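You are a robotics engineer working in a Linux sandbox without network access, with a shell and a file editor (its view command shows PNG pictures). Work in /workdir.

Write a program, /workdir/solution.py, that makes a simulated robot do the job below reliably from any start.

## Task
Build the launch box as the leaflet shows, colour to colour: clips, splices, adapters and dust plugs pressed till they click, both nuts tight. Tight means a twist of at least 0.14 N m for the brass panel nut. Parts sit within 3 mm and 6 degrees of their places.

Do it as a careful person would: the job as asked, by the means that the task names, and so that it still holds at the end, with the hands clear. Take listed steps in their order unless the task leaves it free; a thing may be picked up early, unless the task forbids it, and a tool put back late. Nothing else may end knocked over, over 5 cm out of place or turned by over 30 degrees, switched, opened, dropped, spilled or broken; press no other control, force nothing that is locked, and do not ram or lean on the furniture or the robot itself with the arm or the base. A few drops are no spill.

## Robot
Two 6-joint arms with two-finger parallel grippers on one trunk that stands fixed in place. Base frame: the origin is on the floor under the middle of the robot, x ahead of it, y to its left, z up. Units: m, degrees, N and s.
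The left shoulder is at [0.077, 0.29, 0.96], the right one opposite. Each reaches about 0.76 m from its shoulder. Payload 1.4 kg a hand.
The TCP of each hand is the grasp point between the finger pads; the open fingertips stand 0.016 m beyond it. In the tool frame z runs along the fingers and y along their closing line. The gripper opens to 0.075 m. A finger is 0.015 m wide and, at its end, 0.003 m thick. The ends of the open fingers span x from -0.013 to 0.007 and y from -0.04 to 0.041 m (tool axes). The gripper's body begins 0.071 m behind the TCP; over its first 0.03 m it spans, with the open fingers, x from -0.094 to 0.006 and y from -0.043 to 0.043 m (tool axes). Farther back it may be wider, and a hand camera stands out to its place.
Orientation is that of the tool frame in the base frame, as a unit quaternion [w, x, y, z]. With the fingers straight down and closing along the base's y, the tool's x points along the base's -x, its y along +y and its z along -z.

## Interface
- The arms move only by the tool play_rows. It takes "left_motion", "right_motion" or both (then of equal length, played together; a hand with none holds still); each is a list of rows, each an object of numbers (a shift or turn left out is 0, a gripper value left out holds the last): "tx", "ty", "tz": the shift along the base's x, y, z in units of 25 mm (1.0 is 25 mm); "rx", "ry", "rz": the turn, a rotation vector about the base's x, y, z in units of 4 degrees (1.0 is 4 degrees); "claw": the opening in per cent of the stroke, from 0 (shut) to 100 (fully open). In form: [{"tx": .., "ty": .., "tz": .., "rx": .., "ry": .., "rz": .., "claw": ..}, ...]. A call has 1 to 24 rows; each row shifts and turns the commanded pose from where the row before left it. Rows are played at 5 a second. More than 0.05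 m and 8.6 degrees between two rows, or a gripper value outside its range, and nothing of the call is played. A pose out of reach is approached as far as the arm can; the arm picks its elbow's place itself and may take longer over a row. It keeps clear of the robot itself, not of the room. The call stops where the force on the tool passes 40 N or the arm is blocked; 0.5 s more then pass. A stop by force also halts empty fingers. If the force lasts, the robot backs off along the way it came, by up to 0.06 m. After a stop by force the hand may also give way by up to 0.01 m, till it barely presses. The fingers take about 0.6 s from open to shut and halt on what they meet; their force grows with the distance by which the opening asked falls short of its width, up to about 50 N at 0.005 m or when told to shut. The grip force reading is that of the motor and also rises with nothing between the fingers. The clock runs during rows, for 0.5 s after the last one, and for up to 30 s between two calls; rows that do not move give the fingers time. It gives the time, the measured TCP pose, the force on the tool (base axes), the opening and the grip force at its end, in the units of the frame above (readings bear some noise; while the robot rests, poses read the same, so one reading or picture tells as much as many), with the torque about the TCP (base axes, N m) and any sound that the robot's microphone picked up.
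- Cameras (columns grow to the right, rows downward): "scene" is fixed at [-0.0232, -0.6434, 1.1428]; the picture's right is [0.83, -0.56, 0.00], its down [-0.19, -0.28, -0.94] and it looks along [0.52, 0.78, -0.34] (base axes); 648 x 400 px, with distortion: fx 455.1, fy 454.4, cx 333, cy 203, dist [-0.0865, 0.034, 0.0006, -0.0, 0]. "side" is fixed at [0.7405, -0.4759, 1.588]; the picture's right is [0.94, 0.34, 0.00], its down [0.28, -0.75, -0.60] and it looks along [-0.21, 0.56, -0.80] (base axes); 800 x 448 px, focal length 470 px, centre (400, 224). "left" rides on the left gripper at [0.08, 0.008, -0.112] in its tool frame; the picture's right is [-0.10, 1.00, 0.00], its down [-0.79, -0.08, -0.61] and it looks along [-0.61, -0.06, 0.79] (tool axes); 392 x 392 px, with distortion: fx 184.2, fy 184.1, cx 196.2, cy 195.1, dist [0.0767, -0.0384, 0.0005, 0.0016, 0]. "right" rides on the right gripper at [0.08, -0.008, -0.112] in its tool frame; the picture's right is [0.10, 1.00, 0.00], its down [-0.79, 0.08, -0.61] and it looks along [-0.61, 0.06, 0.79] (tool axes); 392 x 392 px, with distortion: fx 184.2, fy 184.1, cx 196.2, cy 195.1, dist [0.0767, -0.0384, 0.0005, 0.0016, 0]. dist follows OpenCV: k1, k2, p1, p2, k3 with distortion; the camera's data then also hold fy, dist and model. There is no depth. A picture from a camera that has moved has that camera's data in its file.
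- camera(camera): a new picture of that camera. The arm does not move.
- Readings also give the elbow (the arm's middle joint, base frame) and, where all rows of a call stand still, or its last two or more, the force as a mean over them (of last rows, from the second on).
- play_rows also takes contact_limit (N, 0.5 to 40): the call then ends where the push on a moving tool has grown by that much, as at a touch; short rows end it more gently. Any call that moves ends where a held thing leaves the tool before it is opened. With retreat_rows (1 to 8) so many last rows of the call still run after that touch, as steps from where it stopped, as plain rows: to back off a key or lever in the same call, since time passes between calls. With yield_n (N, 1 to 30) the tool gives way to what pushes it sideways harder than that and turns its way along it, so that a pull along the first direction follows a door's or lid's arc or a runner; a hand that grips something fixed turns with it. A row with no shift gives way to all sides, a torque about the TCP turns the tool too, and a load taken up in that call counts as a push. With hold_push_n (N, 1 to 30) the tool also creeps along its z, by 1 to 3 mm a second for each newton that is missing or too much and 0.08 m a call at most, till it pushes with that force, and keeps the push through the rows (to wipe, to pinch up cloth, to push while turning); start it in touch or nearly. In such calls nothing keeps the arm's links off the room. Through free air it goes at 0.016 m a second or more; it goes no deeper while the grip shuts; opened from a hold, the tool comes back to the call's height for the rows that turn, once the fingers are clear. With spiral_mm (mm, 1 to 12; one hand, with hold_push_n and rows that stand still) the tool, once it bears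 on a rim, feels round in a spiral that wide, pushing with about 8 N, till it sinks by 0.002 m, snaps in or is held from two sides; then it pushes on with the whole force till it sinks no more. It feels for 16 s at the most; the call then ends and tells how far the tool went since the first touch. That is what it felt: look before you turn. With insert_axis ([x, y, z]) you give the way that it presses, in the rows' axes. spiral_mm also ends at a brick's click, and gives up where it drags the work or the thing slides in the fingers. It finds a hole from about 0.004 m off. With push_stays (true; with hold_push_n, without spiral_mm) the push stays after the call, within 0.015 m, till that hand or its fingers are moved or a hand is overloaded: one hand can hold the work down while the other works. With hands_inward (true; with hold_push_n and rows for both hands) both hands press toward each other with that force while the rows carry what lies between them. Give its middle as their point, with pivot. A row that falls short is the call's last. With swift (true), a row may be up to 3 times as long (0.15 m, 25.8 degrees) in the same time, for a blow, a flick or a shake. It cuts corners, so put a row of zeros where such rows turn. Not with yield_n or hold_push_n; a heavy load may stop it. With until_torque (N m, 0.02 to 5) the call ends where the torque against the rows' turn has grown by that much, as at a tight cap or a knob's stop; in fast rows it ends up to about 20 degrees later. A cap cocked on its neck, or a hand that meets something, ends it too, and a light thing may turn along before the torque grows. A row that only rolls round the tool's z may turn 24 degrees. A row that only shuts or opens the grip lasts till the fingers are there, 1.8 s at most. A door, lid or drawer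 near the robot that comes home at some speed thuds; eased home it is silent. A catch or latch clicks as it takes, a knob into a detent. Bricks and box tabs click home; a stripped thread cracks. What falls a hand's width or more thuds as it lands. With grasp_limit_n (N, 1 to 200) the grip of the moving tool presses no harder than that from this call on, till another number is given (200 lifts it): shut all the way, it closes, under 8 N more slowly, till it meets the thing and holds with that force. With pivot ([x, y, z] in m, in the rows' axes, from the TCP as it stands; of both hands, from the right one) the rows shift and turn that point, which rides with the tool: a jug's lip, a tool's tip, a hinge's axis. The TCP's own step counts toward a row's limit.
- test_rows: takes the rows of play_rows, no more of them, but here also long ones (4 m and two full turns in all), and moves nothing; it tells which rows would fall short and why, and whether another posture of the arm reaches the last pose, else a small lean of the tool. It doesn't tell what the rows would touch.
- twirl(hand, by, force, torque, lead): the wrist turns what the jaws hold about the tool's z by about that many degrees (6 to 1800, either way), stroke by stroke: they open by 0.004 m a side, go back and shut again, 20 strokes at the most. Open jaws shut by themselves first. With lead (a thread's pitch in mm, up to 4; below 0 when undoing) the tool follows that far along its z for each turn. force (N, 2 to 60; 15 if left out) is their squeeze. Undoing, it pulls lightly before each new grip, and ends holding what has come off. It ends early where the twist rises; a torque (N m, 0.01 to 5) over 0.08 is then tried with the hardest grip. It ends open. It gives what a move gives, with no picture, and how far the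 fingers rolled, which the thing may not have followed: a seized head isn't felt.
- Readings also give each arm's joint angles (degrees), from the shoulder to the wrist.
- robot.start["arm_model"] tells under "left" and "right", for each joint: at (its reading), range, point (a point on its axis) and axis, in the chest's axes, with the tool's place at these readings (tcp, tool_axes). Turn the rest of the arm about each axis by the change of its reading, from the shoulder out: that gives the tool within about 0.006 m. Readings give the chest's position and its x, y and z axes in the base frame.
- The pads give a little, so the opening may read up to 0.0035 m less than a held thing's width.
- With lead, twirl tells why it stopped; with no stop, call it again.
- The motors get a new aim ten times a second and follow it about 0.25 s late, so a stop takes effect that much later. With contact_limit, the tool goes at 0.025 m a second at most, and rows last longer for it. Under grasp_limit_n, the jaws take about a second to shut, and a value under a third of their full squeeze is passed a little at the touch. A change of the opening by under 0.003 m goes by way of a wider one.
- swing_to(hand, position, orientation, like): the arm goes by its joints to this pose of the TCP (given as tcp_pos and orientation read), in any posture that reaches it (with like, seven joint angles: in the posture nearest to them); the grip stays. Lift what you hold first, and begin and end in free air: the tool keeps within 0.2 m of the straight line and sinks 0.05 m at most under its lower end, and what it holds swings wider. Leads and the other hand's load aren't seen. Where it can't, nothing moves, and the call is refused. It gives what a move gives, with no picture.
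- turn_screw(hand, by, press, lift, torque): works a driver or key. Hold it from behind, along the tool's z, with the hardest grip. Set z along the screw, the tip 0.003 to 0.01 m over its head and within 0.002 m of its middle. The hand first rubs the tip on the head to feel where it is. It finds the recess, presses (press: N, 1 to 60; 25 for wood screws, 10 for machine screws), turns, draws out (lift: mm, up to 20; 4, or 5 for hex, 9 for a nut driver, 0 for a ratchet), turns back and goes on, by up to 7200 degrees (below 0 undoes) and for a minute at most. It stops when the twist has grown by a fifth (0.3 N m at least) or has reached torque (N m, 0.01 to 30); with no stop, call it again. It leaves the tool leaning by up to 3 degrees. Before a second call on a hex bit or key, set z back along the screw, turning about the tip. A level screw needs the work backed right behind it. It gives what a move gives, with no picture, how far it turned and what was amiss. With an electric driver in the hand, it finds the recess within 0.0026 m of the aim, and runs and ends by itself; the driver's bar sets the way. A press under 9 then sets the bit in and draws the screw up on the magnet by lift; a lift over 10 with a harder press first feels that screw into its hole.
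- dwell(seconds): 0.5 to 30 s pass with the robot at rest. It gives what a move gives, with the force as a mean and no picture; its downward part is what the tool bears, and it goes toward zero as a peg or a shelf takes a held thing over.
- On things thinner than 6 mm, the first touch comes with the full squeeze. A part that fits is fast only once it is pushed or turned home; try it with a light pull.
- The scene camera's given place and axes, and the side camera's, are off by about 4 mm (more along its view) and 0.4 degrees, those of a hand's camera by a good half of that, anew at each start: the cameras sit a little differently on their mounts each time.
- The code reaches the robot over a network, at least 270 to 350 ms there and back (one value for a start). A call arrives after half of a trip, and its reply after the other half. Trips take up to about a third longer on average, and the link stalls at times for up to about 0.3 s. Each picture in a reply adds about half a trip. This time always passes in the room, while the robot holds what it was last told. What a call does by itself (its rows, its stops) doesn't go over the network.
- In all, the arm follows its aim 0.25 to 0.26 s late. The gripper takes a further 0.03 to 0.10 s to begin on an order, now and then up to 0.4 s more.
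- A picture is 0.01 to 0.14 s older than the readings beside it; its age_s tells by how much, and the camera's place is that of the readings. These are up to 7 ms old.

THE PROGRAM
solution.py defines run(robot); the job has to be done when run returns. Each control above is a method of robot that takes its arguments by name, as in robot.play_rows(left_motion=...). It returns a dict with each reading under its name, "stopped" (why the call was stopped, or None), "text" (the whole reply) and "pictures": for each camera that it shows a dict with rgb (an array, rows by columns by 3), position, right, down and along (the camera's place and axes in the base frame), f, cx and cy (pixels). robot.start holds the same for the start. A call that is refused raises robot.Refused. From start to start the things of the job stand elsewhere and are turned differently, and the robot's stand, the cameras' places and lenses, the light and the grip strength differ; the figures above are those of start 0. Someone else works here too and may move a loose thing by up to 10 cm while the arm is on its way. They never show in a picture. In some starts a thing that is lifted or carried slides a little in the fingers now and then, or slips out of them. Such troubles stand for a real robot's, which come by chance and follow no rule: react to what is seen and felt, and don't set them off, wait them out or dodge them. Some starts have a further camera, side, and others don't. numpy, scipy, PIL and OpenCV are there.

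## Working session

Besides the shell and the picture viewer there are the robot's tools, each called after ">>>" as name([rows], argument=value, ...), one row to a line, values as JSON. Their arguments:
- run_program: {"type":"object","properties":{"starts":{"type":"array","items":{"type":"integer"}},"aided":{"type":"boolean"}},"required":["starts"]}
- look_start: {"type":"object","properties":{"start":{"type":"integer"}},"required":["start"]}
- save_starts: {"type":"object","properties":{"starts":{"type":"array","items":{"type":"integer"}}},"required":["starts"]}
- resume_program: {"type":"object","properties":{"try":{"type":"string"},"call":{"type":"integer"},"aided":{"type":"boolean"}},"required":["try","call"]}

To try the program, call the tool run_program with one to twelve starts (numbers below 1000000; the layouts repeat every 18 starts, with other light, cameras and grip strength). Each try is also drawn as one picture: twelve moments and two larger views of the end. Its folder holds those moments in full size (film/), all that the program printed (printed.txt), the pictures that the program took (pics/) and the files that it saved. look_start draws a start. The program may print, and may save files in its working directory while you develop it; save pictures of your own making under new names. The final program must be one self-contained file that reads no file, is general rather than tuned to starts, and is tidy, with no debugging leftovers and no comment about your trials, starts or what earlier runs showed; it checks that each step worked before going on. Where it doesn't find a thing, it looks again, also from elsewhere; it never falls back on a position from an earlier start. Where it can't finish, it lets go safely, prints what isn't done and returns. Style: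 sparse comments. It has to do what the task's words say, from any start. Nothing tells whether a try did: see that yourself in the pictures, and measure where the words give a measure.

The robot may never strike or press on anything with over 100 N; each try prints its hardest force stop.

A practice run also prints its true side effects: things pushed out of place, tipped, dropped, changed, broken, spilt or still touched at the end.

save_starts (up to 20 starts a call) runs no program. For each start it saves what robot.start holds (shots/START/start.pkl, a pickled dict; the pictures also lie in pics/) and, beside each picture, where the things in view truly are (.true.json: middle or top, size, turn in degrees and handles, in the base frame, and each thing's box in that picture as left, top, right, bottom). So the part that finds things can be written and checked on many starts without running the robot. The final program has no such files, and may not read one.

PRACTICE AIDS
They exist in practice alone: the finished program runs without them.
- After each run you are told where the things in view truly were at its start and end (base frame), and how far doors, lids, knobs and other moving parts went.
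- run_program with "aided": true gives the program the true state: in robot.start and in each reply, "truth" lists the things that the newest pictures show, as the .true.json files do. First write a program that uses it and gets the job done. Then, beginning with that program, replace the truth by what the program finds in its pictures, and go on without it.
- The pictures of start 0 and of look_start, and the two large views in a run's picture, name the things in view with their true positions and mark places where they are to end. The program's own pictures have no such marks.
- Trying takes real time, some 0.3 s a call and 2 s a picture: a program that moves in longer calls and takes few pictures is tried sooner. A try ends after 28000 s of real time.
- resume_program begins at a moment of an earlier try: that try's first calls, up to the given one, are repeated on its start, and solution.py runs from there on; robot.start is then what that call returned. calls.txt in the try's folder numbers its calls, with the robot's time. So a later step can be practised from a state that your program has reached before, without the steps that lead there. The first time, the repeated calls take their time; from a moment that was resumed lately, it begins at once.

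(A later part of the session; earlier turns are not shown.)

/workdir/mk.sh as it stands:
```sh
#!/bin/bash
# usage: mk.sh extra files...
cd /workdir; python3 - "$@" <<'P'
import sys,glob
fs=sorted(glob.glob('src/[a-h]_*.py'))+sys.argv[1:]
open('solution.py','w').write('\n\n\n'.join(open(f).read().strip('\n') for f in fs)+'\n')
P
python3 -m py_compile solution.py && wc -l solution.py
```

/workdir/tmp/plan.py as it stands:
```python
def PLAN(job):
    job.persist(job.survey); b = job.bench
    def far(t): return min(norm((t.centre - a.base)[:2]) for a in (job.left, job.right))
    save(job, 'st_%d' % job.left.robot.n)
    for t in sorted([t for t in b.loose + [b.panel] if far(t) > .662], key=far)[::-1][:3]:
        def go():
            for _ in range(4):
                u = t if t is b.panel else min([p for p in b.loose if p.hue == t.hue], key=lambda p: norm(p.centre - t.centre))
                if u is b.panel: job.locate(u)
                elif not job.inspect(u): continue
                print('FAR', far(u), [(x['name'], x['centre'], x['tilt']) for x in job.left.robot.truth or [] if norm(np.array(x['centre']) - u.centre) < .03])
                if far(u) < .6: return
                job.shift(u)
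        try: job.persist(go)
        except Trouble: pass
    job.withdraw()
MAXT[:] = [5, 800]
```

```bash
cd /workdir && cat src/c_arm.py && cat src/e_plan.py
```

```text
# ---------------------------------------------------------------- arms

STROKE = 0.075
TIP = 0.0155
CHEST = np.array([0.06, 0.0, 0.96])
BACKLASH = rad([0.17, 0.04, 0, 0, 0.05, 0.03])
FRICTION = rad([0.26, 0.85, 0.55, 0.42, 0.35, 0.45])
READY = rad([0, 22, 85, 70, 0, 0])
STIFFNESS = np.array([150, 150, 150, 13, 13, 11])
SCATTER = rad([0.025, 0.09, 0.11, 0.07, 0.07, 0.03])


# Along a finger in the tool's frame: z, the x of its flared edge, its thickness (mm).
FINGER = np.array([(15.5, -5, 2), (0, -19, 4.5), (-20, -37, 11), (-40, -57, 21), (-50, -72, 27), (-58, -96, 33)])


def finger_points(width):
    out = []
    for z in np.r_[15.5:-1:-3.1, -4:-60:-6]:
        back, thick = (np.interp(-z, -FINGER[:, 0], FINGER[:, i]) for i in (1, 2))
        out += [(x, y, z) for x in np.linspace(back, 6, 4 + int(-back / 9)) for y in (0, thick)]
    one = np.array(out) * MM + [0, width / 2, 0]
    return np.r_[one, one * [1, -1, 1]]


def hand_pieces(width):
    """The corners of the convex pieces that the hand's own camera sees of it."""
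    rings = [np.array([(x, width / MM / 2 + y, z) for x in (back, 6) for y in (0, thick)]) for z, back, thick in FINGER]
    body = np.array(list(itertools.product((-96, 8), (-52, 52), (-56, -100))))
    return [np.r_[a, b] * [1, e, 1] * MM for a, b in zip(rings, rings[1:]) for e in (-1, 1)] + [body * MM]


def body_points():
    body = itertools.product(np.linspace(-96, 8, 7), np.linspace(-52, 52, 7), (-60, -95))
    camera = [(x + 13 * np.cos(a), y, z + 13 * np.sin(a)) for x, z in ((80, -112), (45, -125))
              for y in (-22, 0, 22) for a in np.arange(8) * np.pi / 4]
    wrist = itertools.product((-80, -8), (-36, 0, 36), (-130, -170))
    return np.array([*body, *camera, *wrist]) * MM


BODY = body_points()
FINGER_PAIR = finger_points(0.0)


def hand_points(width):
    side = np.repeat([1, -1], len(FINGER_PAIR) // 2)[:, None] * [0, width / 2, 0]
    return np.r_[FINGER_PAIR + side, BODY]


class Trouble(Exception):
    """A step went wrong in a way that looking again may mend."""


class Rig:
    """Kalman filter over the trunk's lean, each arm's errors and the places of case and panel."""
    SLOT = {'left': np.r_[0:27, 54:57], 'right': np.r_[27:57], 'case': np.r_[57:60], 'panel': np.r_[60:63]}

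    def __init__(self):
        # Per joint: offset, flex under gravity, play under gravity; then the camera's mount and the arm's base.
        mean = np.r_[rad([0] * 6 + [0, .05, .04, .2, .15, 0] + [0, 0, 0, .07, .08, 0] + [0] * 6), 0, 0, -4 * MM]
        spread = np.r_[rad([.5, .7, .8, 2.3, 1.3, 2.3, 0, .025, .07, .1, .2, 0, 0, 0, 0, .07, .04, .05]),
                       [2.2 * MM] * 3, rad([.25] * 3), 7 * MM, 4 * MM, 3 * MM]
        self.x = np.r_[mean, mean, 0, -0.015, 0, np.zeros(6)]
        self.P = np.diag(np.r_[spread, spread, 0.004, 0.006, 0.006, np.ones(6)] ** 2)

    def place(self, name):
        return flat(*self.x[self.SLOT[name]])

    def reset(self, name, T, shift=0.03, turn=0.2):
        i = self.SLOT[name]
        self.x[i] = T[0, 3], T[1, 3], yaw_of(T)
        self.P[i], self.P[:, i] = 0, 0
        self.P[i, i] = np.array([shift, shift, turn]) ** 2

    def update(self, view, name, M, information):
        """Takes in a sighting M of case or panel; False if it does not fit what is known."""
        arm = view.arm
        i = np.r_[self.SLOT[arm.side], self.SLOT[name]]

        def misfit(v):
            camera = arm.tool_at(view.q, view.lash, v) @ twist(v[33:]) @ arm.mount(v)
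            return untwist(inv(flat(*v[30:33])) @ camera @ M)

        x = self.x
        for _ in range(2):
            r, J = jacobian(misfit, np.r_[x[i], np.zeros(6)], 1e-5)
            noise = J[:, 33:] * np.repeat([0.4 * MM, rad(0.11)], 3)
            H = np.zeros((6, len(x)))
            H[:, i] = J[:, :33]
            S = H @ self.P @ H.T + noise @ noise.T + 4 * np.linalg.inv(information)
            gain = self.P @ H.T @ np.linalg.inv(S)
            surprise = r + H @ (self.x - x)
            x = self.x - gain @ surprise
        if surprise @ np.linalg.solve(S, surprise) > 40:
            return False
        self.x, self.P = x, self.P - gain @ S @ gain.T
        return True


def between(A, B, s):
    return pose(rot(s * rotvec(B[:3, :3] @ A[:3, :3].T)) @ A[:3, :3], A[:3, 3] + s * (B[:3, 3] - A[:3, 3]))


def gap(A, B):
    """Shift and turn from A to B in the base's axes."""
    return np.r_[B[:3, 3] - A[:3, 3], rotvec(B[:3, :3] @ A[:3, :3].T)]


def apart(A, B, shift, degrees):
    return norm(gap(A, B) / np.repeat([shift, rad(degrees)], 3))


class Arm:
    """q holds the joints as read, aim the joints as commanded, tool the true pose of the TCP."""
    WEIGHT = np.array([1 / MM, 1 / MM, 0.6 / MM, 1 / rad(1.6), 1 / rad(1.6), 1 / rad(1.0)])

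    def __init__(self, robot, side, rig):
        self.robot, self.side, self.rig = robot, side, rig
        self.base = shoulder(side)
        self.lash = np.zeros(6)
        self.stiction = FRICTION[:, None] * [-1, 1] - rad([0, 0.2, 0, 0.05, 0, 0])[:, None]
        self.load, self.weight, self.held_width = None, 0.0, 0.0
        self.clicks, self.clear = 0, True
        self.q = None
        self.read(robot.start)
        self.aim = self.q
        self.camera = inv(forward(side, self.q)) @ View(robot.start['pictures'][side]).T

    def read(self, reply):
        j, e = reply[self.side + '_joint angles'], SIGN[self.side]
        w, *xyz = reply[self.side + '_orientation']
        q = self.fused(rad([e * j[0], j[1], j[3], j[4], e * (j[5] - 90), e * j[6]]),
                       pose(Rotation.from_quat([*xyz, w]).as_matrix(), reply[self.side + '_tcp_pos']), rad(0.04))
        if self.q is not None:
            self.lash = np.clip(self.lash - (q - self.q), -BACKLASH, BACKLASH)
        self.q, self.reply = q, reply
        self.width = reply[self.side + '_grip_width']
        self.force = np.array(reply[self.side + '_force'])
        self.clicks += 'snap' in reply['text']

    def call(self, control, **arguments):
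        self.clear = False
        try:
            self.read(getattr(self.robot, control)(**arguments))
        except self.robot.Refused as refusal:
            raise Trouble(f'{control} was refused: {refusal}')

    @property
    def lag(self):
        """How far each joint's command must lead, backward and forward, to move it."""
        if not self.weight:
            return self.stiction
        return self.stiction + (self.levers(self.load.local)[2] * self.weight / STIFFNESS)[:, None]

    def fused(self, q, T, turn):
        """Joint angles that agree best with their rounded readings and with the tool's pose."""
        weight = 1 / np.repeat([0.07 * MM, turn], 3)
        J = tool_jacobian(self.side, q) * weight[:, None]
        return q + np.linalg.solve(J.T @ J + np.eye(6) / rad(0.04) ** 2, J.T @ (gap(forward(self.side, q), T) * weight))

    def error(self, q, lash, x=None):
        x = self.rig.x[Rig.SLOT[self.side]] if x is None else x
        g = gravity(self.side, q)
        return x[:6] + x[6:12] * g + x[12:18] * np.tanh(g / 0.05) + lash

    def tool_at(self, q, lash, x=None):
        return self.trunk(x) @ forward(self.side, q + self.error(q, lash, x))

    def trunk(self, x=None):
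        x = self.rig.x[Rig.SLOT[self.side]] if x is None else x
        return shifted(turned(np.eye(4), x[27:30], CHEST), x[24:27])

    def mount(self, x=None):
        x = self.rig.x[Rig.SLOT[self.side]] if x is None else x
        return self.camera @ twist(x[18:24])

    @property
    def tool(self):
        return self.tool_at(self.q, self.lash)

    def strain(self, T):
        """A cost for being near the joints' limits or full stretch at T."""
        q = inverse(self.side, inv(self.trunk()) @ T)
        if q is not None:
            q = q - self.rig.x[Rig.SLOT[self.side]][:6]
        if slack(q) < 2.5:
            return np.inf
        return 4 * np.exp(np.maximum(Q_LOW - q, q - Q_HIGH) / rad([8, 8, 16, 6, 20, 8])).sum()

    def above(self, T, height):
        """The pose from which a dip by that height ends at T."""
        q = self.solve(T)
        if q is None:
            raise Trouble('a pose is out of reach')
        return self.tool_at(q + np.eye(6)[1] * height / tool_jacobian(self.side, q)[2, 1], 0)

    def solve(self, T):
        """Joint readings that put the true TCP at T, or None."""
        q = inverse(self.side, inv(self.trunk()) @ T)
        return None if q is None else q - self.error(q - self.error(q, 0), 0)

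    def play(self, stops, opening=None, pace=0.04, **options):
        """Commands a run through joint vectors, in rows no longer than pace; returns the last reply."""
        aims, turn = [self.aim], rad(18 if options.get('swift') else 8)
        for q in stops:
            q0 = aims[-1]
            poses = [forward(self.side, q0 + (q - q0) * s) for s in np.linspace(0, 1, 9)]
            steps = np.array([gap(a, b) for a, b in zip(poses, poses[1:])])
            n = int(8 * max(norm(steps[:, :3], axis=1).max() / pace, norm(steps[:, 3:], axis=1).max() / turn)) + 1
            aims += [q0 + (q - q0) * (k + 1) / n for k in range(n)]
        for first in range(0, len(aims) - 1, 24):
            part = aims[first:first + 25]
            poses = [forward(self.side, q) for q in part]
            rows = [dict(zip(('tx', 'ty', 'tz', 'rx', 'ry', 'rz'), (gap(a, b) / np.repeat([0.025, rad(4)], 3)).tolist()))
                    for a, b in zip(poses, poses[1:])]
            if opening is not None:
                rows[0]['claw'] = float(np.clip(100 * opening / STROKE, 0, 100))
            self.call('play_rows', **{self.side + '_motion': rows}, **options)
            self.aim, reply = part[-1], self.reply
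            stop = reply['stopped'] or 'out of reach' in reply['text'] and 'out of reach'
            if stop:
                self.relax()
                if 'until_torque' in options:
                    break
                raise Trouble(f'the {self.side} arm stopped: {stop}')
        return reply

    def grip(self, opening, **options):
        self.play([self.aim], opening, **options)

    def push(self, force):
        self.call('play_rows', **{self.side + '_motion': [{}] * 10}, hold_push_n=force)

    def sweep(self, stops, opening=None, pace=0.04):
        self.play(stops, opening, pace, **({} if self.load else {'swift': True}))
        for _ in range(3):
            if abs(self.aim - self.q).max() > rad(2.5):
                self.call('dwell', seconds=0.5)
        self.lash = -BACKLASH * np.tanh((self.aim - self.q) / rad(0.1))

    def swing(self, aim):
        """Sets the joints' aims exactly, which rows do not."""
        aim, e = np.clip(aim, Q_LOW + rad(0.3), Q_HIGH - rad(0.3)), SIGN[self.side]
        T, a = forward(self.side, aim), np.degrees(aim).tolist()
        *xyz, w = Rotation.from_matrix(T[:3, :3]).as_quat().tolist()
        self.call('swing_to', hand=self.side, position=T[:3, 3].tolist(), orientation=[w, *xyz],
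                  like=[e * a[0], a[1], 0.0, a[2], a[3], 90 + e * a[4], e * a[5]])
        self.aim = aim

    def relax(self):
        """Commands the arm to where it is, so that no joint is about to slip."""
        self.swing(self.q + self.lag.mean(1))

    def levers(self, grip=np.eye(4)):
        points, axes, T = chain(self.side, self.q + self.error(self.q, 0))
        return np.vstack([np.cross(axes, (T @ grip)[:3, 3] - points).T, axes.T])

    def correction(self, goal, grip=np.eye(4), weight=WEIGHT, joints=range(6), later=()):
        """The joint turns that gain more than their stick and slip would cost, and the present miss.

        Joints in later are left for a later move but count as free."""
        J, e = self.levers(grip) * weight[:, None], gap(self.tool @ grip, goal) * weight
        scatter = (norm(J, axis=0) * SCATTER) ** 2
        options = []
        for n in range(len(joints) + 1):
            for free in map(list, itertools.combinations(joints, n)):
                dq = np.zeros(6)
                dq[free + list(later)] = np.linalg.lstsq(J[:, free + list(later)], e, rcond=1e-4)[0]
                rest = e - J @ dq
                beyond = np.maximum(Q_LOW - self.q - dq, self.q + dq - Q_HIGH) + rad(1.5)
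                dq[list(later)] = 0
                options.append((rest @ rest + scatter[free].sum() + 1e4 * (beyond[free] > 0).sum(), dq, rest))
        return min(options, key=lambda o: o[0])[1], options[0][2] / weight

    def lead(self, way):
        return way * np.maximum(way * np.where(way > 0, self.lag[:, 1], self.lag[:, 0]), way * (self.aim - self.q))

    def learn(self, way, before):
        trail = self.aim - self.q - (self.lag - self.stiction)[:, 0]
        for j in np.flatnonzero(way * (self.q - before) > rad(0.05)):
            seen = way[j] * np.clip(way[j] * trail[j], 0.2 * FRICTION[j], 1.8 * FRICTION[j])
            self.stiction[j, int(way[j] > 0)] += 0.3 * (seen - self.stiction[j, int(way[j] > 0)])

    def nudge(self, dq, free_air=True):
        """Turns joints by dq, allowing for friction and backlash; the others keep their aim."""
        way, before = np.sign(dq), self.q
        self.swing(np.where(way, self.q + dq + self.lash + way * BACKLASH + self.lead(way), self.aim))
        if free_air:
            self.learn(way, before)

    def dip(self, depth, grip=np.eye(4), free_air=False):
        """Lowers or lifts by the shoulder alone, along an arc that is known beforehand."""
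        self.nudge(np.eye(6)[1] * -depth / self.levers(grip)[2, 1], free_air)

    def glide(self, goal, pace=0.012, free_air=True, start=None):
        """A straight move, as far as the arm reaches, in which each joint's command leads by its friction."""
        start, before = self.tool if start is None else start, self.q
        d = gap(start, goal)
        n = int(max(norm(d[:3]) / pace, norm(d[3:]) / rad(300 * pace))) + 1
        q, aims, lag = before, [], self.lag
        way = np.sign(self.correction(goal)[0]) if norm(d[:3]) < 0.03 else np.ones(6)
        free = way != 0
        for k in range(n):
            T, last = between(start, goal, (k + 1) / n), q
            for _ in range(4):
                J = tool_jacobian(self.side, q) * self.WEIGHT[:, None] * free
                e = gap(self.tool_at(q, np.where(free, -BACKLASH * way, self.lash)), T) * self.WEIGHT
                step = np.linalg.lstsq(J, e, rcond=1e-4)[0]
                q = np.clip(q + step / max(1, abs(step).max() / 0.1), Q_LOW + rad(1), Q_HIGH - rad(1))
                way = np.where(q > last, 1, -1) * free
            if norm(gap(self.tool_at(q, 0), T) * self.WEIGHT) > 6:
                break
            lead = np.where(way > 0, lag[:, 1], lag[:, 0])
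            if k == 0:
                aims.append(np.where(free, before + 0.8 * lead, self.aim))
            aims.append(np.where(free, np.clip(q + lead, Q_LOW, Q_HIGH), self.aim))
        self.play(aims or [self.aim])
        if free_air:
            self.learn(way, before)

    def roll(self, start, angle, about, **options):
        """Turns the tool from the pose start about an upright axis."""
< truncated lines 323-437 >
...e frame seat')
# How far above its seat a part first meets it, and how far off it may be then (mm).
ENTRY = dict(spool=26.2, clip=7.8, splice=3, panel=8, nut=5.5, adapter=11, plug=7.6)
PLAY = dict(spool=0.9, clip=1.0, splice=1.5, panel=1.0, nut=1.6, adapter=0.7, plug=0.7)
STROKE_START, STROKE_ANGLE, THREAD = rad(-97), rad(205), rad(1620)


def leaflet():
    def at(xy, z):
        return pose(p=np.array([*xy, z]) * MM)

    return ([Step(f'{k} spool', 'spool', CLASS[k], 'case', at(xy, 4)) for k, xy in HUBS.items()]
            + [Step(f'clip on the {k} spool', 'clip', RED, 'case', at(xy, 30.5)) for k, xy in HUBS.items()]
            + [Step(f'splice {i + 1}', 'splice', PURPLE, 'case', at(xy, 16.5)) for i, xy in enumerate(CRADLES)]
            + [Step('panel', 'panel', None, 'case', at((0, 0), LEDGE))]
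            + [Step(f'nut {i + 1}', 'nut', WARM, 'case', at(xy, 52.5)) for i, xy in enumerate(STUDS)]
            + [Step(f'{k} adapter', 'adapter', CLASS[k], 'panel', at(xy, -9)) for k, xy in PORTS.items()]
            + [Step(f'{k} dust plug', 'plug', CLASS[k], 'panel', at(xy, 9)) for k, xy in PORTS.items()])


STEPS = leaflet()
PANEL_STEP = next(s for s in STEPS if s.kind == 'panel')


# ---------------------------------------------------------------- grasps and places

# Where the fingertips go (mm), the axis along which they close (None: any), width, length and a cost.
Hold = namedtuple('Hold', 'point axis width length cost')
HOLDS = dict(
    spool=[Hold((0, 0, 16), None, 56, 0, 0)],
    clip=[Hold((0, 0, 3), None, 23.7, 0, 0)],
    nut=[Hold((0, 0, 8), None, 21.2, 0, 0)],
    splice=[Hold((x, 0, 2), 1, 6.1, 25, abs(x) / 3) for x in (0, -9, 9)] + [Hold((0, 0, 1.5), 0, 37.8, 6, 3)],
    adapter=[Hold((0, 0, 16), 1, 11.2, 13, 0), Hold((0, 0, 16), 0, 13.1, 11, 1)],
    plug=[Hold((0, 0, 12), 1, 5.7, 11, 0), Hold((0, 0, 12), 0, 11.3, 6, 1.5)],
    panel=[Hold((0, 14, 12), 1, 13.3, 0, 0), Hold((0, 14, 14), 0, 65, 0, 2)],
    case=[Hold((0, y, 32), 1, 3, 0, 0) for y in (-66.5, 66.5)] + [Hold((x, 14, 32), 0, 3, 0, 1) for x in (-101.5, 101.5)])
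LYING_HOLD = dict(spool=13, clip=6, nut=12, splice=3, adapter=21, plug=16)
Grasp = namedtuple('Grasp', 'cost tool grip opening width blocker')
Move = namedtuple('Move', 'cost arm grasp goal')


def hand_at(point, yaw, pitch):
    """The tool's pose that has the pads over a point and their lowest corner level with it."""
    R = downward(yaw, pitch)
    T = pose(R, point - R @ [np.interp(pitch, rad([-25, 0, 45]), [-5 * MM, -MM, 6 * MM]), 0, TIP])
    return shifted(T, UP * (point[2] - apply(T, [[-5 * MM, 0, TIP], [6 * MM, 0, TIP]])[:, 2].min()))


def crowding(things, tool, opening):
    """A cost for the hand's nearness to things, and the loose part that is in its way."""
    X = apply(tool, hand_points(opening))
    if X[:, 2].min() < TABLE + 0.5 * MM:
        return np.inf, None
    cost, blocker = 4 * max(0.0, 1 - (X[-len(BODY):, 2].min() - TABLE) / 0.012) ** 2, None
    for thing in things:
        room = clearance(X, thing, 8 * MM)
        cost += 6 * (1 - max(room, 0) / (8 * MM)) ** 2
        if room < 0.5 * MM:
            if thing.on or thing.kind not in SHAPE:
                return np.inf, None
            cost, blocker = cost + 20, thing
    return cost, blocker


def grasps(bench, arm, thing, count, square=False):
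    """The cheapest ways to pick a thing up. Square ones close on its faces, a part's with an upright hand."""
    T, small, tilt = thing.T, thing.kind in SHAPE, tilt_of(thing.T)
    pitches = [0] if square and small else rad([0, 10, 20, 28, 36, 43, 48, 53] + [-20, -30, -38] * int(tilt > rad(20)))
    options = []
    for hold in HOLDS[thing.kind][:1 if square and small else None]:
        point, skews = apply(T, np.array(hold.point) * MM), rad([0, -15, 15, -30, 30] if small and not square else [0])
        if tilt > rad(20):
            point = apply(T, np.array([hold.point[0], 0, LYING_HOLD[thing.kind]]) * MM)
            point[2] = max(point[2] - 4 * MM, TABLE + thing.lift + 1.5 * MM)
        if hold.axis is not None:
            axes = [T[:3, hold.axis]]
        elif np.sin(tilt) > 0.3:
            axes = [unit(np.cross(UP, T[:3, 2]))]
        else:
            axes, skews = [rot_z(bearing(point - arm.base) + a)[:, 1] for a in rad(range(0, 180, 15))], [0]
        for axis, side, skew, pitch in itertools.product(axes, (-1, 1), skews, pitches):
            tool = hand_at(point, bearing(axis) - side * np.pi / 2 + skew, pitch)
            turn = aligning(side * axis, tool[:3, 1])
            cost = hold.cost + (norm(turn) / rad(15)) ** 2 + (pitch / rad(35)) ** 2 + arm.strain(tool)
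            cost += 5 * sum(apart(tool, F, 8 * MM, 25) < 1 for F in thing.failed)
            if cost < np.inf and norm(turn) < rad(40):
                span = (hold.width + hold.length * np.sin(norm(turn))) * MM
                options.append((cost, tool, inv(tool) @ turned(T, turn, point), span, hold.width * MM))
    others = [t for t in bench.things if t is not thing and (t.kind != 'tray' or thing.lift < 3 * MM)]
    out = []
    for cost, tool, grip, span, width in sorted(options, key=lambda o: o[0])[:3 * count]:
        cost += 8 * (small and not bench.in_plain_sight(apply(tool, arm.camera[:3, 3]), thing.centre, 8 * MM))
        for opening, extra in ((min(span + 0.016, STROKE), 0), (min(span + 0.009, STROKE), 2)):
            near, blocker = crowding(others, tool, opening)
            if near < np.inf and clearance(apply(tool, hand_points(opening)), thing, MM) > 0.5 * MM:
                out.append(Grasp(cost + near + extra, tool, grip, opening, width, blocker))
            if near < 2:
                break
    return sorted(out, key=lambda g: g.cost)[:count]


def drawing(bench, arm, thing):
    """Where the shut fingers, rolled on their side, bear on a far thing's top; and the shift that brings it nearer."""
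    out, others = unit((thing.centre - arm.base) * [1, 1, 0]), [t for t in bench.things if t is not thing]
    point = thing.centre - out * (0.048 if thing is bench.panel else 0.0)
    point[2] = TABLE + 0.2 - thing.form.cast(apply(inv(thing.T), point * [1, 1, 0] + UP * (TABLE + 0.2)), -thing.T[2:3, :3])[0][0]
    point[2] = point[2] if np.isfinite(point[2]) else thing.hull[:, 2].max()
    options = []
    for roll, pitch, slant in itertools.product(rad([-85, -60, 60, 85]), rad(range(32, 61, 2)), rad([0, -30, 30])):
        R = downward(bearing(out), pitch) @ rot_z(roll)
        tool, shift = pose(R, point - R @ FINGER_PAIR[(FINGER_PAIR @ R[2]).argmin()]), rot_z(slant) @ out * -0.075
        cost = arm.strain(tool) + arm.strain(shifted(tool, shift)) + pitch / rad(20) + abs(slant) / rad(15)
        if cost < np.inf:
            cost += sum(min(crowding(others, shifted(tool, s * shift), 0)[0], 40 if s else np.inf) for s in (0, 0.5, 1))
            options.append((cost, tool, shift))
    if not options or min(o[0] for o in options) == np.inf:
        raise Trouble(f'the {thing.kind} is out of reach')
    return min(options, key=lambda o: o[0])[1:]


def pinched(part, tool, grip):
    """A part's pose once the fingers have turned and drawn it into line."""
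    T, closing = part.T, tool[:3, 1]
    if not part.form.lathed:
        T = turned(T, aligning(T[:3, :3] @ grip[1, :3], closing), apply(tool, [0, 0, TIP]))
    return shifted(T, closing * (closing @ (tool @ grip - T)[:3, 3]))


def seating(bench, arm, step, grip, width):
    """The cost of the best way round for a part in its seat, and that pose in the seat's frame."""
    F, thing = getattr(bench, step.frame).T, FORM[step.kind]
    turns = [0] if step.kind == 'panel' else range(0, 360, 10 if thing.lathed else 180)
    fitted = [t for t in bench.frames + bench.on_show() if not t.held and t.kind != step.kind or t.on is bench.panel]
    options = []
    for seat in (step.seat @ pose(rot_z(rad(a))) for a in turns):
        tool = F @ seat @ inv(grip)
        cost = arm.strain(tool) + arm.strain(shifted(tool, UP * (ENTRY[step.kind] * MM + 0.03)))
        if cost < np.inf:
            roll = inverse(arm.side, inv(arm.trunk()) @ tool)[5] - arm.rig.x[5]
            if step.kind == 'nut':
                cost = ((roll - STROKE_START) / rad(5)) ** 2
            else:
                cost += 2 * np.exp(-(roll / rad(35)) ** 2) + norm((apply(tool, arm.camera[:3, 3]) - F[:3, 3])[:2]) / 0.06
            options.append((cost, seat, tool))
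    best = np.inf, None
    for cost, seat, tool in sorted(options, key=lambda o: o[0]):
        if cost < best[0]:
            best = min(best, (cost + crowding(fitted, tool, width + 8 * MM)[0], seat), key=lambda o: o[0])
    return best


def direct(bench, arm, thing, step):
    """The best grasp with which the thing can go straight into its seat, or None."""
    if thing.kind in SHAPE and (tilt_of(thing.T) > rad(6) or thing.lift > 3 * MM):
        return None
    options = grasps(bench, arm, thing, 1 if thing.kind in SHAPE else 20, square=True)
    options = [g._replace(cost=g.cost + seating(bench, arm, step, g.grip, g.width)[0]) for g in options]
    return min((g for g in options if g.cost < np.inf), key=lambda g: g.cost, default=None)


def places(bench, thing, rng, aside):
    """Random places for a thing, as x, y and yaw, with their costs; those of a part are for its middle."""
    base, small, count = shoulder('left'), thing.kind in SHAPE, 4000
    radius, ahead, yaw = rng.uniform([0.33, rad(-65), -np.pi], [0.62, rad(45), np.pi], (count, 3)).T
    if thing is bench.case:
        radius, ahead = rng.uniform([0.37, rad(-35)], [0.44, rad(35)], (count, 2)).T
        yaw = ahead + rng.choice([-0.5, 0.5], count) * np.pi + rng.normal(0, rad(15), count)
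    xy = base[:2] + radius[:, None] * np.c_[np.cos(ahead), np.sin(ahead)]

    def laid_out(X):
        Z = (xy @ [1, 1j])[:, None] + np.exp(1j * yaw)[:, None] * (X[:, :2] @ [1, 1j])
        return np.dstack([Z.real, Z.imag, np.full(Z.shape, TABLE)])

    X, girth = (laid_out(np.zeros((1, 3))), thing.girth) if small else (laid_out(outline(thing)), 0.0)
    cost = np.where(bench.from_edge(X).min(1) < girth + (0.035 if small else 0.012), np.inf, 0.0)
    for other in bench.things + bench.reserved:
        if other is not thing and not other.on:
            room = other.spacing(X).min(1) - girth
            movable = not small and (other.kind in SHAPE or other is bench.panel)
            cost += np.where(room > 0.015, 0, (12 if other is bench.panel else 3) if movable else np.inf)
            cost += np.clip(1 - room / (0.055 if other is bench.case else 0.04), 0, 1) ** 2 * (5 if small else 1.5)
    if thing is bench.case:
        seats = np.array([s.seat[:3, 3] for s in STEPS])
        reach = norm((laid_out(seats) - base)[..., :2], axis=2)
        cost += np.exp((reach.max(1) - 0.445) / 0.008) + np.exp((0.345 - reach.min(1)) / 0.008)
        cost += np.clip(0.22 - xy[:, 1], 0, None) / 0.04
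    elif small:
        cost += np.where(radius < 0.45, ((radius - 0.39) / 0.06) ** 2, 8 + 30 * (radius - 0.45))
        cost += 3 * (aside & (xy[:, 1] < 0.35))
    else:
        cost += ((radius - 0.48) / 0.1) ** 2
    order = np.argsort(cost)[:min(np.isfinite(cost).sum(), 1200)]
    return np.c_[xy, yaw][order], cost[order]


def tiltings(thing, grasp):
    """Turns about the closing line that are worth making before a thing is set down, each with a cost."""
    T, axis = grasp.tool @ grasp.grip, grasp.tool[:3, 1]
    lean = np.arctan2(np.cross(UP, T[:3, 2]) @ axis, T[2, 2])
    if abs(T[:3, 2] @ axis) > 0.5:
        return [(0.0, 30)]
    if abs(lean) < rad(20):
        return [(-lean, 0)]
    foot = abs(np.cross(axis, T[:3, 2]) @ T[:3, :3])[:2] @ thing.form.half[0, :2]
    tipping = min(np.arctan2(foot, thing.form.middle[2]), rad(40))
    out = [(np.sign(lean) * share * tipping - lean, 5 * share ** 2) for share in (0, 0.3, 0.6)]
    return out + [(-np.sign(lean) * rad(75), 15) if abs(lean) > rad(135) else (0.0, 15)]


def prospect(bench, worker, thing, goal):
    """A cost for what remains to be done with a thing once it stands at the goal."""
    kept = thing.local, thing.on
    thing.local, thing.on = goal, None
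    if thing.kind in SHAPE:
        thing.local = flat(goal[0, 3], goal[1, 3], yaw_of(goal))
        cost = min([8.0] + [0.5 * g.cost for g in grasps(bench, worker, thing, 1, square=True)])
    else:
        grasp = bench.panel.local is not None and not bench.shut and direct(bench, worker, bench.panel, PANEL_STEP)
        cost = min(0.3 * grasp.cost if grasp else np.inf, 5 if thing is bench.case else 14)
    thing.local, thing.on = kept
    return cost


def transfer(bench, worker, holds, thing, rng, aside=False):
    """The best Move for a thing, by a random search over holds (an arm and a grasp) and places."""
    spots, costs = places(bench, thing, rng, aside)
    ways = sorted(((g.cost + extra, arm, g, turn, extra < 10) for arm, g in holds for turn, extra in tiltings(thing, g)),
                  key=lambda w: w[0])
    others = [t for t in bench.things if t is not thing and (thing.kind in SHAPE or t.kind not in SHAPE)]
    best, looks = Move(np.inf, None, None, None), 0
    for u, v in rng.random((4000 if ways and len(spots) else 0, 2)):
        cost, arm, grasp, turn, upright = ways[int(len(ways) * u ** 1.5)]
        i = int(len(spots) * v ** 2.5)
        cost += costs[i] * (1 if upright else 0.2)
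        if cost >= best.cost or looks > 40:
            continue
        R = rot(grasp.tool[:3, 1] * turn) @ grasp.tool[:3, :3] @ grasp.grip[:3, :3]
        R = rot_z(spots[i, 2] - bearing(R[:, 0] if upright else R[:, 2])) @ R
        goal = pose(R, np.r_[spots[i, :2] - (R @ thing.form.middle)[:2], TABLE - (thing.form.hull @ R[2]).min()])
        drop = max(0.0, TABLE + 0.6 * MM - apply(goal @ inv(grasp.grip), finger_points(grasp.width + 0.012))[:, 2].min())
        goal = shifted(goal, UP * drop)
        tool = goal @ inv(grasp.grip)
        cost += arm.strain(tool) + drop / MM
        if not upright:
            home = arm.base - goal[:3, 3]
            cost += (wrap(spots[i, 2] - bearing(home)) / rad(30)) ** 2 + ((norm(home[:2]) - 0.46) / 0.06) ** 2
        if cost < best.cost:
            cost += arm.strain(shifted(tool, UP * 0.04)) + crowding(others, tool, grasp.width + 0.012)[0]
        if cost < best.cost and upright:
            cost, looks = cost + prospect(bench, worker, thing, goal), looks + 1
        if cost < best.cost:
            best = Move(cost, arm, grasp, goal)
    if best.arm is None:
        raise Trouble(f'no way to move the {thing.kind}')
    return best


def next_offset(tried, play):
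    """The offset most likely to find a hole that was missed at those tried (mm)."""
    grid = np.mgrid[-3:3.1:0.25, -3:3.1:0.25].reshape(2, -1).T
    belief = (1 + norm(grid, axis=1) ** 2 / 2) ** -2.5
    for miss in tried:
        belief *= 1 - 0.9 * np.exp(-(norm(grid - miss, axis=1) / play) ** 4)
    return grid[np.argmax(np.exp(-(norm(grid[:, None] - grid, axis=2) / play) ** 2) @ belief)]
```

```bash
cd /workdir && sed -n 318,360p src/c_arm.py && sed -n 1,82p src/e_plan.py; ls /tmp/fake3; cat /tmp/fake3/trace.txt 2>/dev/null | head -5
```

```text
        if free_air:
            self.learn(way, before)

    def roll(self, start, angle, about, **options):
        """Turns the tool from the pose start about an upright axis."""
        steps = np.linspace(0, angle, int(abs(angle) / rad(14 if options.get('swift') else 6)) + 2)
        path = [self.solve(turned(start, UP * a, about)) for a in steps]
        if any(q is None for q in path):
            raise Trouble('no room to turn the wrist')
        path = np.array(path) + (self.q - path[0]) * np.linspace(1, 0, len(path))[:, None] ** 4
        way = np.tanh(np.gradient(path, axis=0) / rad(0.05))
        return self.play(path + self.lag.mean(1) + way * (0.4 * np.ptp(self.lag, axis=1) + BACKLASH), **options)

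    def settle(self, goal, grip=np.eye(4), weight=WEIGHT, tolerance=1.0, tries=5, **joints):
        """Nudges until the weighted miss is within tolerance; returns that miss."""
        for left in range(tries, -1, -1):
            dq, miss = self.correction(goal, grip, weight, **joints)
            if not left or norm(miss * weight) < tolerance or not dq.any():
                return miss
            self.nudge(dq)

    def look(self):
        """A picture taken with the arm at rest."""
        for _ in range(5):
            view, before = View(self.robot.camera(camera=self.side)['pictures'][self.side]), self.q
            view.q = self.q = self.fused(self.q, view.T @ inv(self.camera), rad(0.02))
            if apart(forward(self.side, before) @ self.camera, view.T, 0.6 * MM, 0.3) < 1:
                break
            self.call('dwell', seconds=0.5)
        view.arm, view.lash, view.width = self, self.lash, self.width
        self.locate(view)
        return view

    def locate(self, view):
        view.tool = self.tool_at(view.q, view.lash)
        view.T = view.tool @ self.mount()
        view.fingers = view.covered([apply(view.tool, X) for X in hand_pieces(view.width + 1.5 * MM)])
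        view.hand = view.hidden = grown(view.fingers, 3)
# ---------------------------------------------------------------- where to look from and how to get there

def viewpoints(bench, arm, target, distances, unlike=None):
    """Poses from which the hand camera sees the target clear of the hand, the best first."""
    ahead, options = bearing(target - arm.base), []
    for turn, pitch, gaze, distance in itertools.product(rad([0, -45, 45, -90, 90]), rad(range(-20, 51, 10)),
                                                         rad([2, 16]), distances):
        R = downward(ahead + turn, pitch)
        sight = R @ [-np.sin(gaze), 0, np.cos(gaze)]
        T = pose(R, target - distance * sight - R @ arm.camera[:3, 3])
        q = inverse(arm.side, T)
        angle = np.pi if unlike is None else norm(aligning(sight, unit(target - unlike.T[:3, 3])))
        if slack(q) > 6 and q[2] > rad(34) and T[2, 3] > TABLE + 0.06 and angle > rad(12):
            cost = distance / 0.05 + (np.arccos(-sight[2]) / rad(22)) ** 2 + abs(q - arm.q).max() / rad(100)
            options.append((cost + max(0.0, 28 - np.degrees(angle)) / 2, T))
    for _, T in sorted(options, key=lambda o: o[0]):
        X = apply(T, hand_points(STROKE))
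        if (slack(arm.solve(T)) > 2 and all(clearance(X, t, 0.03) > 0.025 for t in bench.things)
                and bench.in_plain_sight(apply(T, arm.camera[:3, 3]), target, 0.012)):
            yield T


def calibration_poses(arm, target, count, rng):
    """Poses with widely different wrist angles that all show the target."""
    out = []
    for _ in range(20000):
        R = rot(rad(rng.normal(0, 16, 3)) * [1, 1, 0]) @ downward(rng.uniform(-np.pi, np.pi))
        sight = R @ arm.camera[:3, :3] @ unit(np.array([rng.uniform(-0.5, 0.5), rng.uniform(-0.65, -0.25), 1]))
        T = pose(R, target - rng.uniform(0.2, 0.3) * sight - R @ arm.camera[:3, 3])
        q = inverse(arm.side, T)
        if slack(q) > 10 and q[2] > rad(42) and R[2, 2] < -0.75 and 0.86 < T[2, 3] < 0.97 and 0.3 < T[0, 3] < 0.62:
            out.append((q[5], T))
            if len(out) == 5 * count:
                break
    return [T for _, T in sorted(out, key=lambda o: o[0] * np.sign(0.01 - arm.q[5]))[2::5]]


def outline(thing):
    """Points all over a thing's underside, in its own frame."""
    if thing.kind in SHAPE:
        return thing.form.hull
    x, y = (np.linspace(-s / 2, s / 2, int(s / 0.02) + 2) for s in thing.form.size[:2])
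    return np.array(list(itertools.product(x, y, [0.0])))


def route(bench, arm, goal, opening):
    """Joint vectors that lead to the goal over everything on the table."""
    end = arm.solve(goal)
    if slack(end) < 0:
        raise Trouble('a pose is out of reach')
    X = hand_points(opening)[::3]
    if arm.load:
        X = np.r_[X, apply(arm.load.local, outline(arm.load))]

    def line(a, b):
        return list(np.linspace(a, b, int(abs((b - a) / rad([5, 6, 8, 8, 10, 20])).max()) + 2))

    def farthest(path):
        return max(apply(arm.tool_at(q, 0), X)[:, 0].max() for q in path)

    path = line(arm.q, end)
    if farthest(path) > max(0.67, farthest([arm.q, end]) + 0.01):
        via = np.r_[(arm.q[0] + end[0]) / 2, rad([40, 90, 50]), (arm.q[4:] + end[4:]) / 2]
        path = min(path, line(arm.q, via) + line(via, end)[1:], key=farthest)
    lifts = []
    for q in path:
        Y = apply(arm.tool_at(q, 0), X)
        floor = np.full(len(Y), TABLE + (0.11 if bench.case.local is None else 0.05))
        if bench.case.local is not None and not bench.case.held:
            floor[bench.case.spacing(Y) < 0.035] = TABLE + (0.1 if bench.shut else 0.08)
        lifts.append(max(0.0, (floor + (0.012 if arm.weight else 0) - Y[:, 2]).max()))
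    stops = []
    for i, q in enumerate(path):
        lift = max(lifts[max(i - 1, 0):i + 2])
        high = inverse(arm.side, shifted(forward(arm.side, q), UP * lift))
        stops.append(high if slack(high) > 1 else q + FREE[1] * lift / tool_jacobian(arm.side, q)[2, 1])
    return stops + [end]


# ---------------------------------------------------------------- the leaflet's steps

Step = namedtuple('Step', 'name kind hue frame seat')
log.pkl
st_1031.pkl
st_1036.pkl
st_1057.pkl
st_1084.pkl
st_1112.pkl
st_1127.pkl
st_1138.pkl
st_1154.pkl
st_116.pkl
st_117.pkl
st_118.pkl
st_1181.pkl
st_120.pkl
st_1260.pkl
st_145.pkl
st_165.pkl
st_166.pkl
st_174.pkl
st_192.pkl
st_194.pkl
st_199.pkl
st_208.pkl
st_219.pkl
st_220.pkl
st_235.pkl
st_242.pkl
st_253.pkl
st_271.pkl
st_287.pkl
st_295.pkl
st_306.pkl
st_327.pkl
st_342.pkl
st_354.pkl
st_377.pkl
st_378.pkl
st_385.pkl
st_392.pkl
st_394.pkl
st_399.pkl
st_406.pkl
st_413.pkl
st_420.pkl
st_427.pkl
st_432.pkl
st_438.pkl
st_444.pkl
st_466.pkl
st_483.pkl
st_491.pkl
st_518.pkl
st_543.pkl
st_548.pkl
st_555.pkl
st_568.pkl
st_572.pkl
st_593.pkl
st_668.pkl
st_682.pkl
st_694.pkl
st_722.pkl
st_744.pkl
st_772.pkl
st_776.pkl
st_794.pkl
st_797.pkl
st_827.pkl
st_847.pkl
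st_875.pkl
st_876.pkl
st_899.pkl
st_926.pkl
st_951.pkl
st_978.pkl
st_980.pkl
state.pkl
tr_1021.pkl
tr_1027.pkl
tr_1048.pkl
tr_1074.pkl
tr_1084.pkl
tr_1101.pkl
tr_1118.pkl
tr_1129.pkl
tr_1153.pkl
tr_1188.pkl
tr_456.pkl
tr_477.pkl
tr_508.pkl
tr_552.pkl
tr_668.pkl
tr_772.pkl
tr_781.pkl
tr_876.pkl
tr_980.pkl
trouble_1021.png
trouble_1027.png
trouble_1048.png
trouble_1074.png
trouble_1084.png
trouble_1101.png
trouble_1118.png
trouble_1129.png
trouble_1153.png
trouble_1188.png
trouble_456.png
trouble_477.png
trouble_508.png
trouble_552.png
trouble_668.png
trouble_772.png
trouble_781.png
trouble_876.png
trouble_980.png
```

```bash
cd /workdir && grep -n -A45 "do nut 1" trace.txt | head -120
```

```text
103:  683 #438 do nut 1
104-  683 #438  inspect nut/3(394,91,1.7 y0 t0)
105-            -> True nut/3(394,91,0.0 y6 t0)
106-  689 #442  take left nut/3(394,91,0.0 y6 t0) G(c0.5 p0 o37)
107-            -> width 20.6 grip [ 0.14  0.15 -0.03 -0.3   0.01  0.04]
108-  703 #453  fit nut 1
109-         touch 1 aim [0. 0.] at [ 0.04 -0.08] out [ 0.28 -0.96] rot [0.03 0.29 2.14] sunk -0.2 F [0 0 0] J6 -100
110-         touch 2 aim [0.14 0.33] at [1.26 0.55] out [ 0.25 -0.97] rot [0.52 0.11 0.35] sunk -0.5 F [0 0 0] J6 -98
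111-  761 #481  tighten nut 1
112-         stroke 194 total 194 Tz 0.05 F [0 0 0] 
113-         stroke 191 total 385 Tz 0.05 F [0 0 0] 
114-         stroke 193 total 577 Tz 0.05 F [0 0 0] 
115-         stroke 193 total 770 Tz 0.05 F [0 0 0] 
116-         stroke 192 total 962 Tz 0.05 F [0 0 0] 
117-         stroke 194 total 1155 Tz 0.05 F [0 0 0] 
118-         stroke 193 total 1348 Tz 0.05 F [0 0 0] 
119-  ! 552 play_rows torque []
120-         stroke 158 total 1506 Tz 0.33 F [0 0 0] 
121-  ! 560 play_rows torque []
122-         stroke 6 total 1512 Tz 0.33 F [0 0 0] 
123-  ! 568 play_rows torque []
124-         stroke 6 total 1518 Tz 0.33 F [0 0 0] 
125-  956 #572 do nut 2
126-  956 #572  inspect nut/3(402,-327,0.5 y0 t0)
127-            -> True nut/3(402,-326,0.0 y-2 t0)
128-  965 #577  shift nut/3(402,-326,0.0 y-2 t0)
129-  965 #577   take right nut/3(402,-326,0.0 y-2 t0) G(c0.1 p0 o37)
130-             -> width 20.9 grip [-0.09 -0.05  0.04 -0.04  0.03  0.  ]
131-  977 #586   set_down right 
132-  990 #593  inspect nut/3(347,36,0.0 y-17 t0)
133-            -> True nut/3(347,35,0.0 y-1 t0)
134- 1002 #598  take left nut/3(347,35,0.0 y-1 t0) G(c1.2 p0 o37)
135-            -> width 20.9 grip [-0.43 -0.03 -0.42 -0.24  0.21 -0.07]
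136- 1015 #608  fit nut 2
137-         touch 1 aim [0. 0.] at [-0.2   0.52] out [ 0.29 -0.96] rot [ 0.05  0.02 -0.01] sunk -0.1 F [0 0 0] J6 -101
138-         touch 2 aim [ 0.21 -0.52] at [ 0.33 -0.23] out [ 0.3  -0.95] rot [0.41 0.07 0.5 ] sunk 0.4 F [0 0 0] J6 -102
139- 1073 #635  tighten nut 2
140-         stroke 194 total 194 Tz 0.05 F [0 0 0] 
141-         stroke 195 total 388 Tz 0.05 F [0 0 0] 
142-         stroke 194 total 583 Tz 0.05 F [0 0 0] 
143-         stroke 194 total 776 Tz 0.05 F [0 0 0] 
144-         stroke 194 total 970 Tz 0.05 F [0 0 0] 
145-         stroke 194 total 1164 Tz 0.05 F [0 0 0] 
146-         stroke 194 total 1357 Tz 0.05 F [0 0 0] 
147-  ! 702 play_rows torque []
148-         stroke 46 total 1403 Tz 0.33 F [0 0 0] 
```

```bash
cd /workdir && ./mk.sh tmp/dev.py tmp/w.py tmp/plan.py
```

```text
2546 solution.py
```

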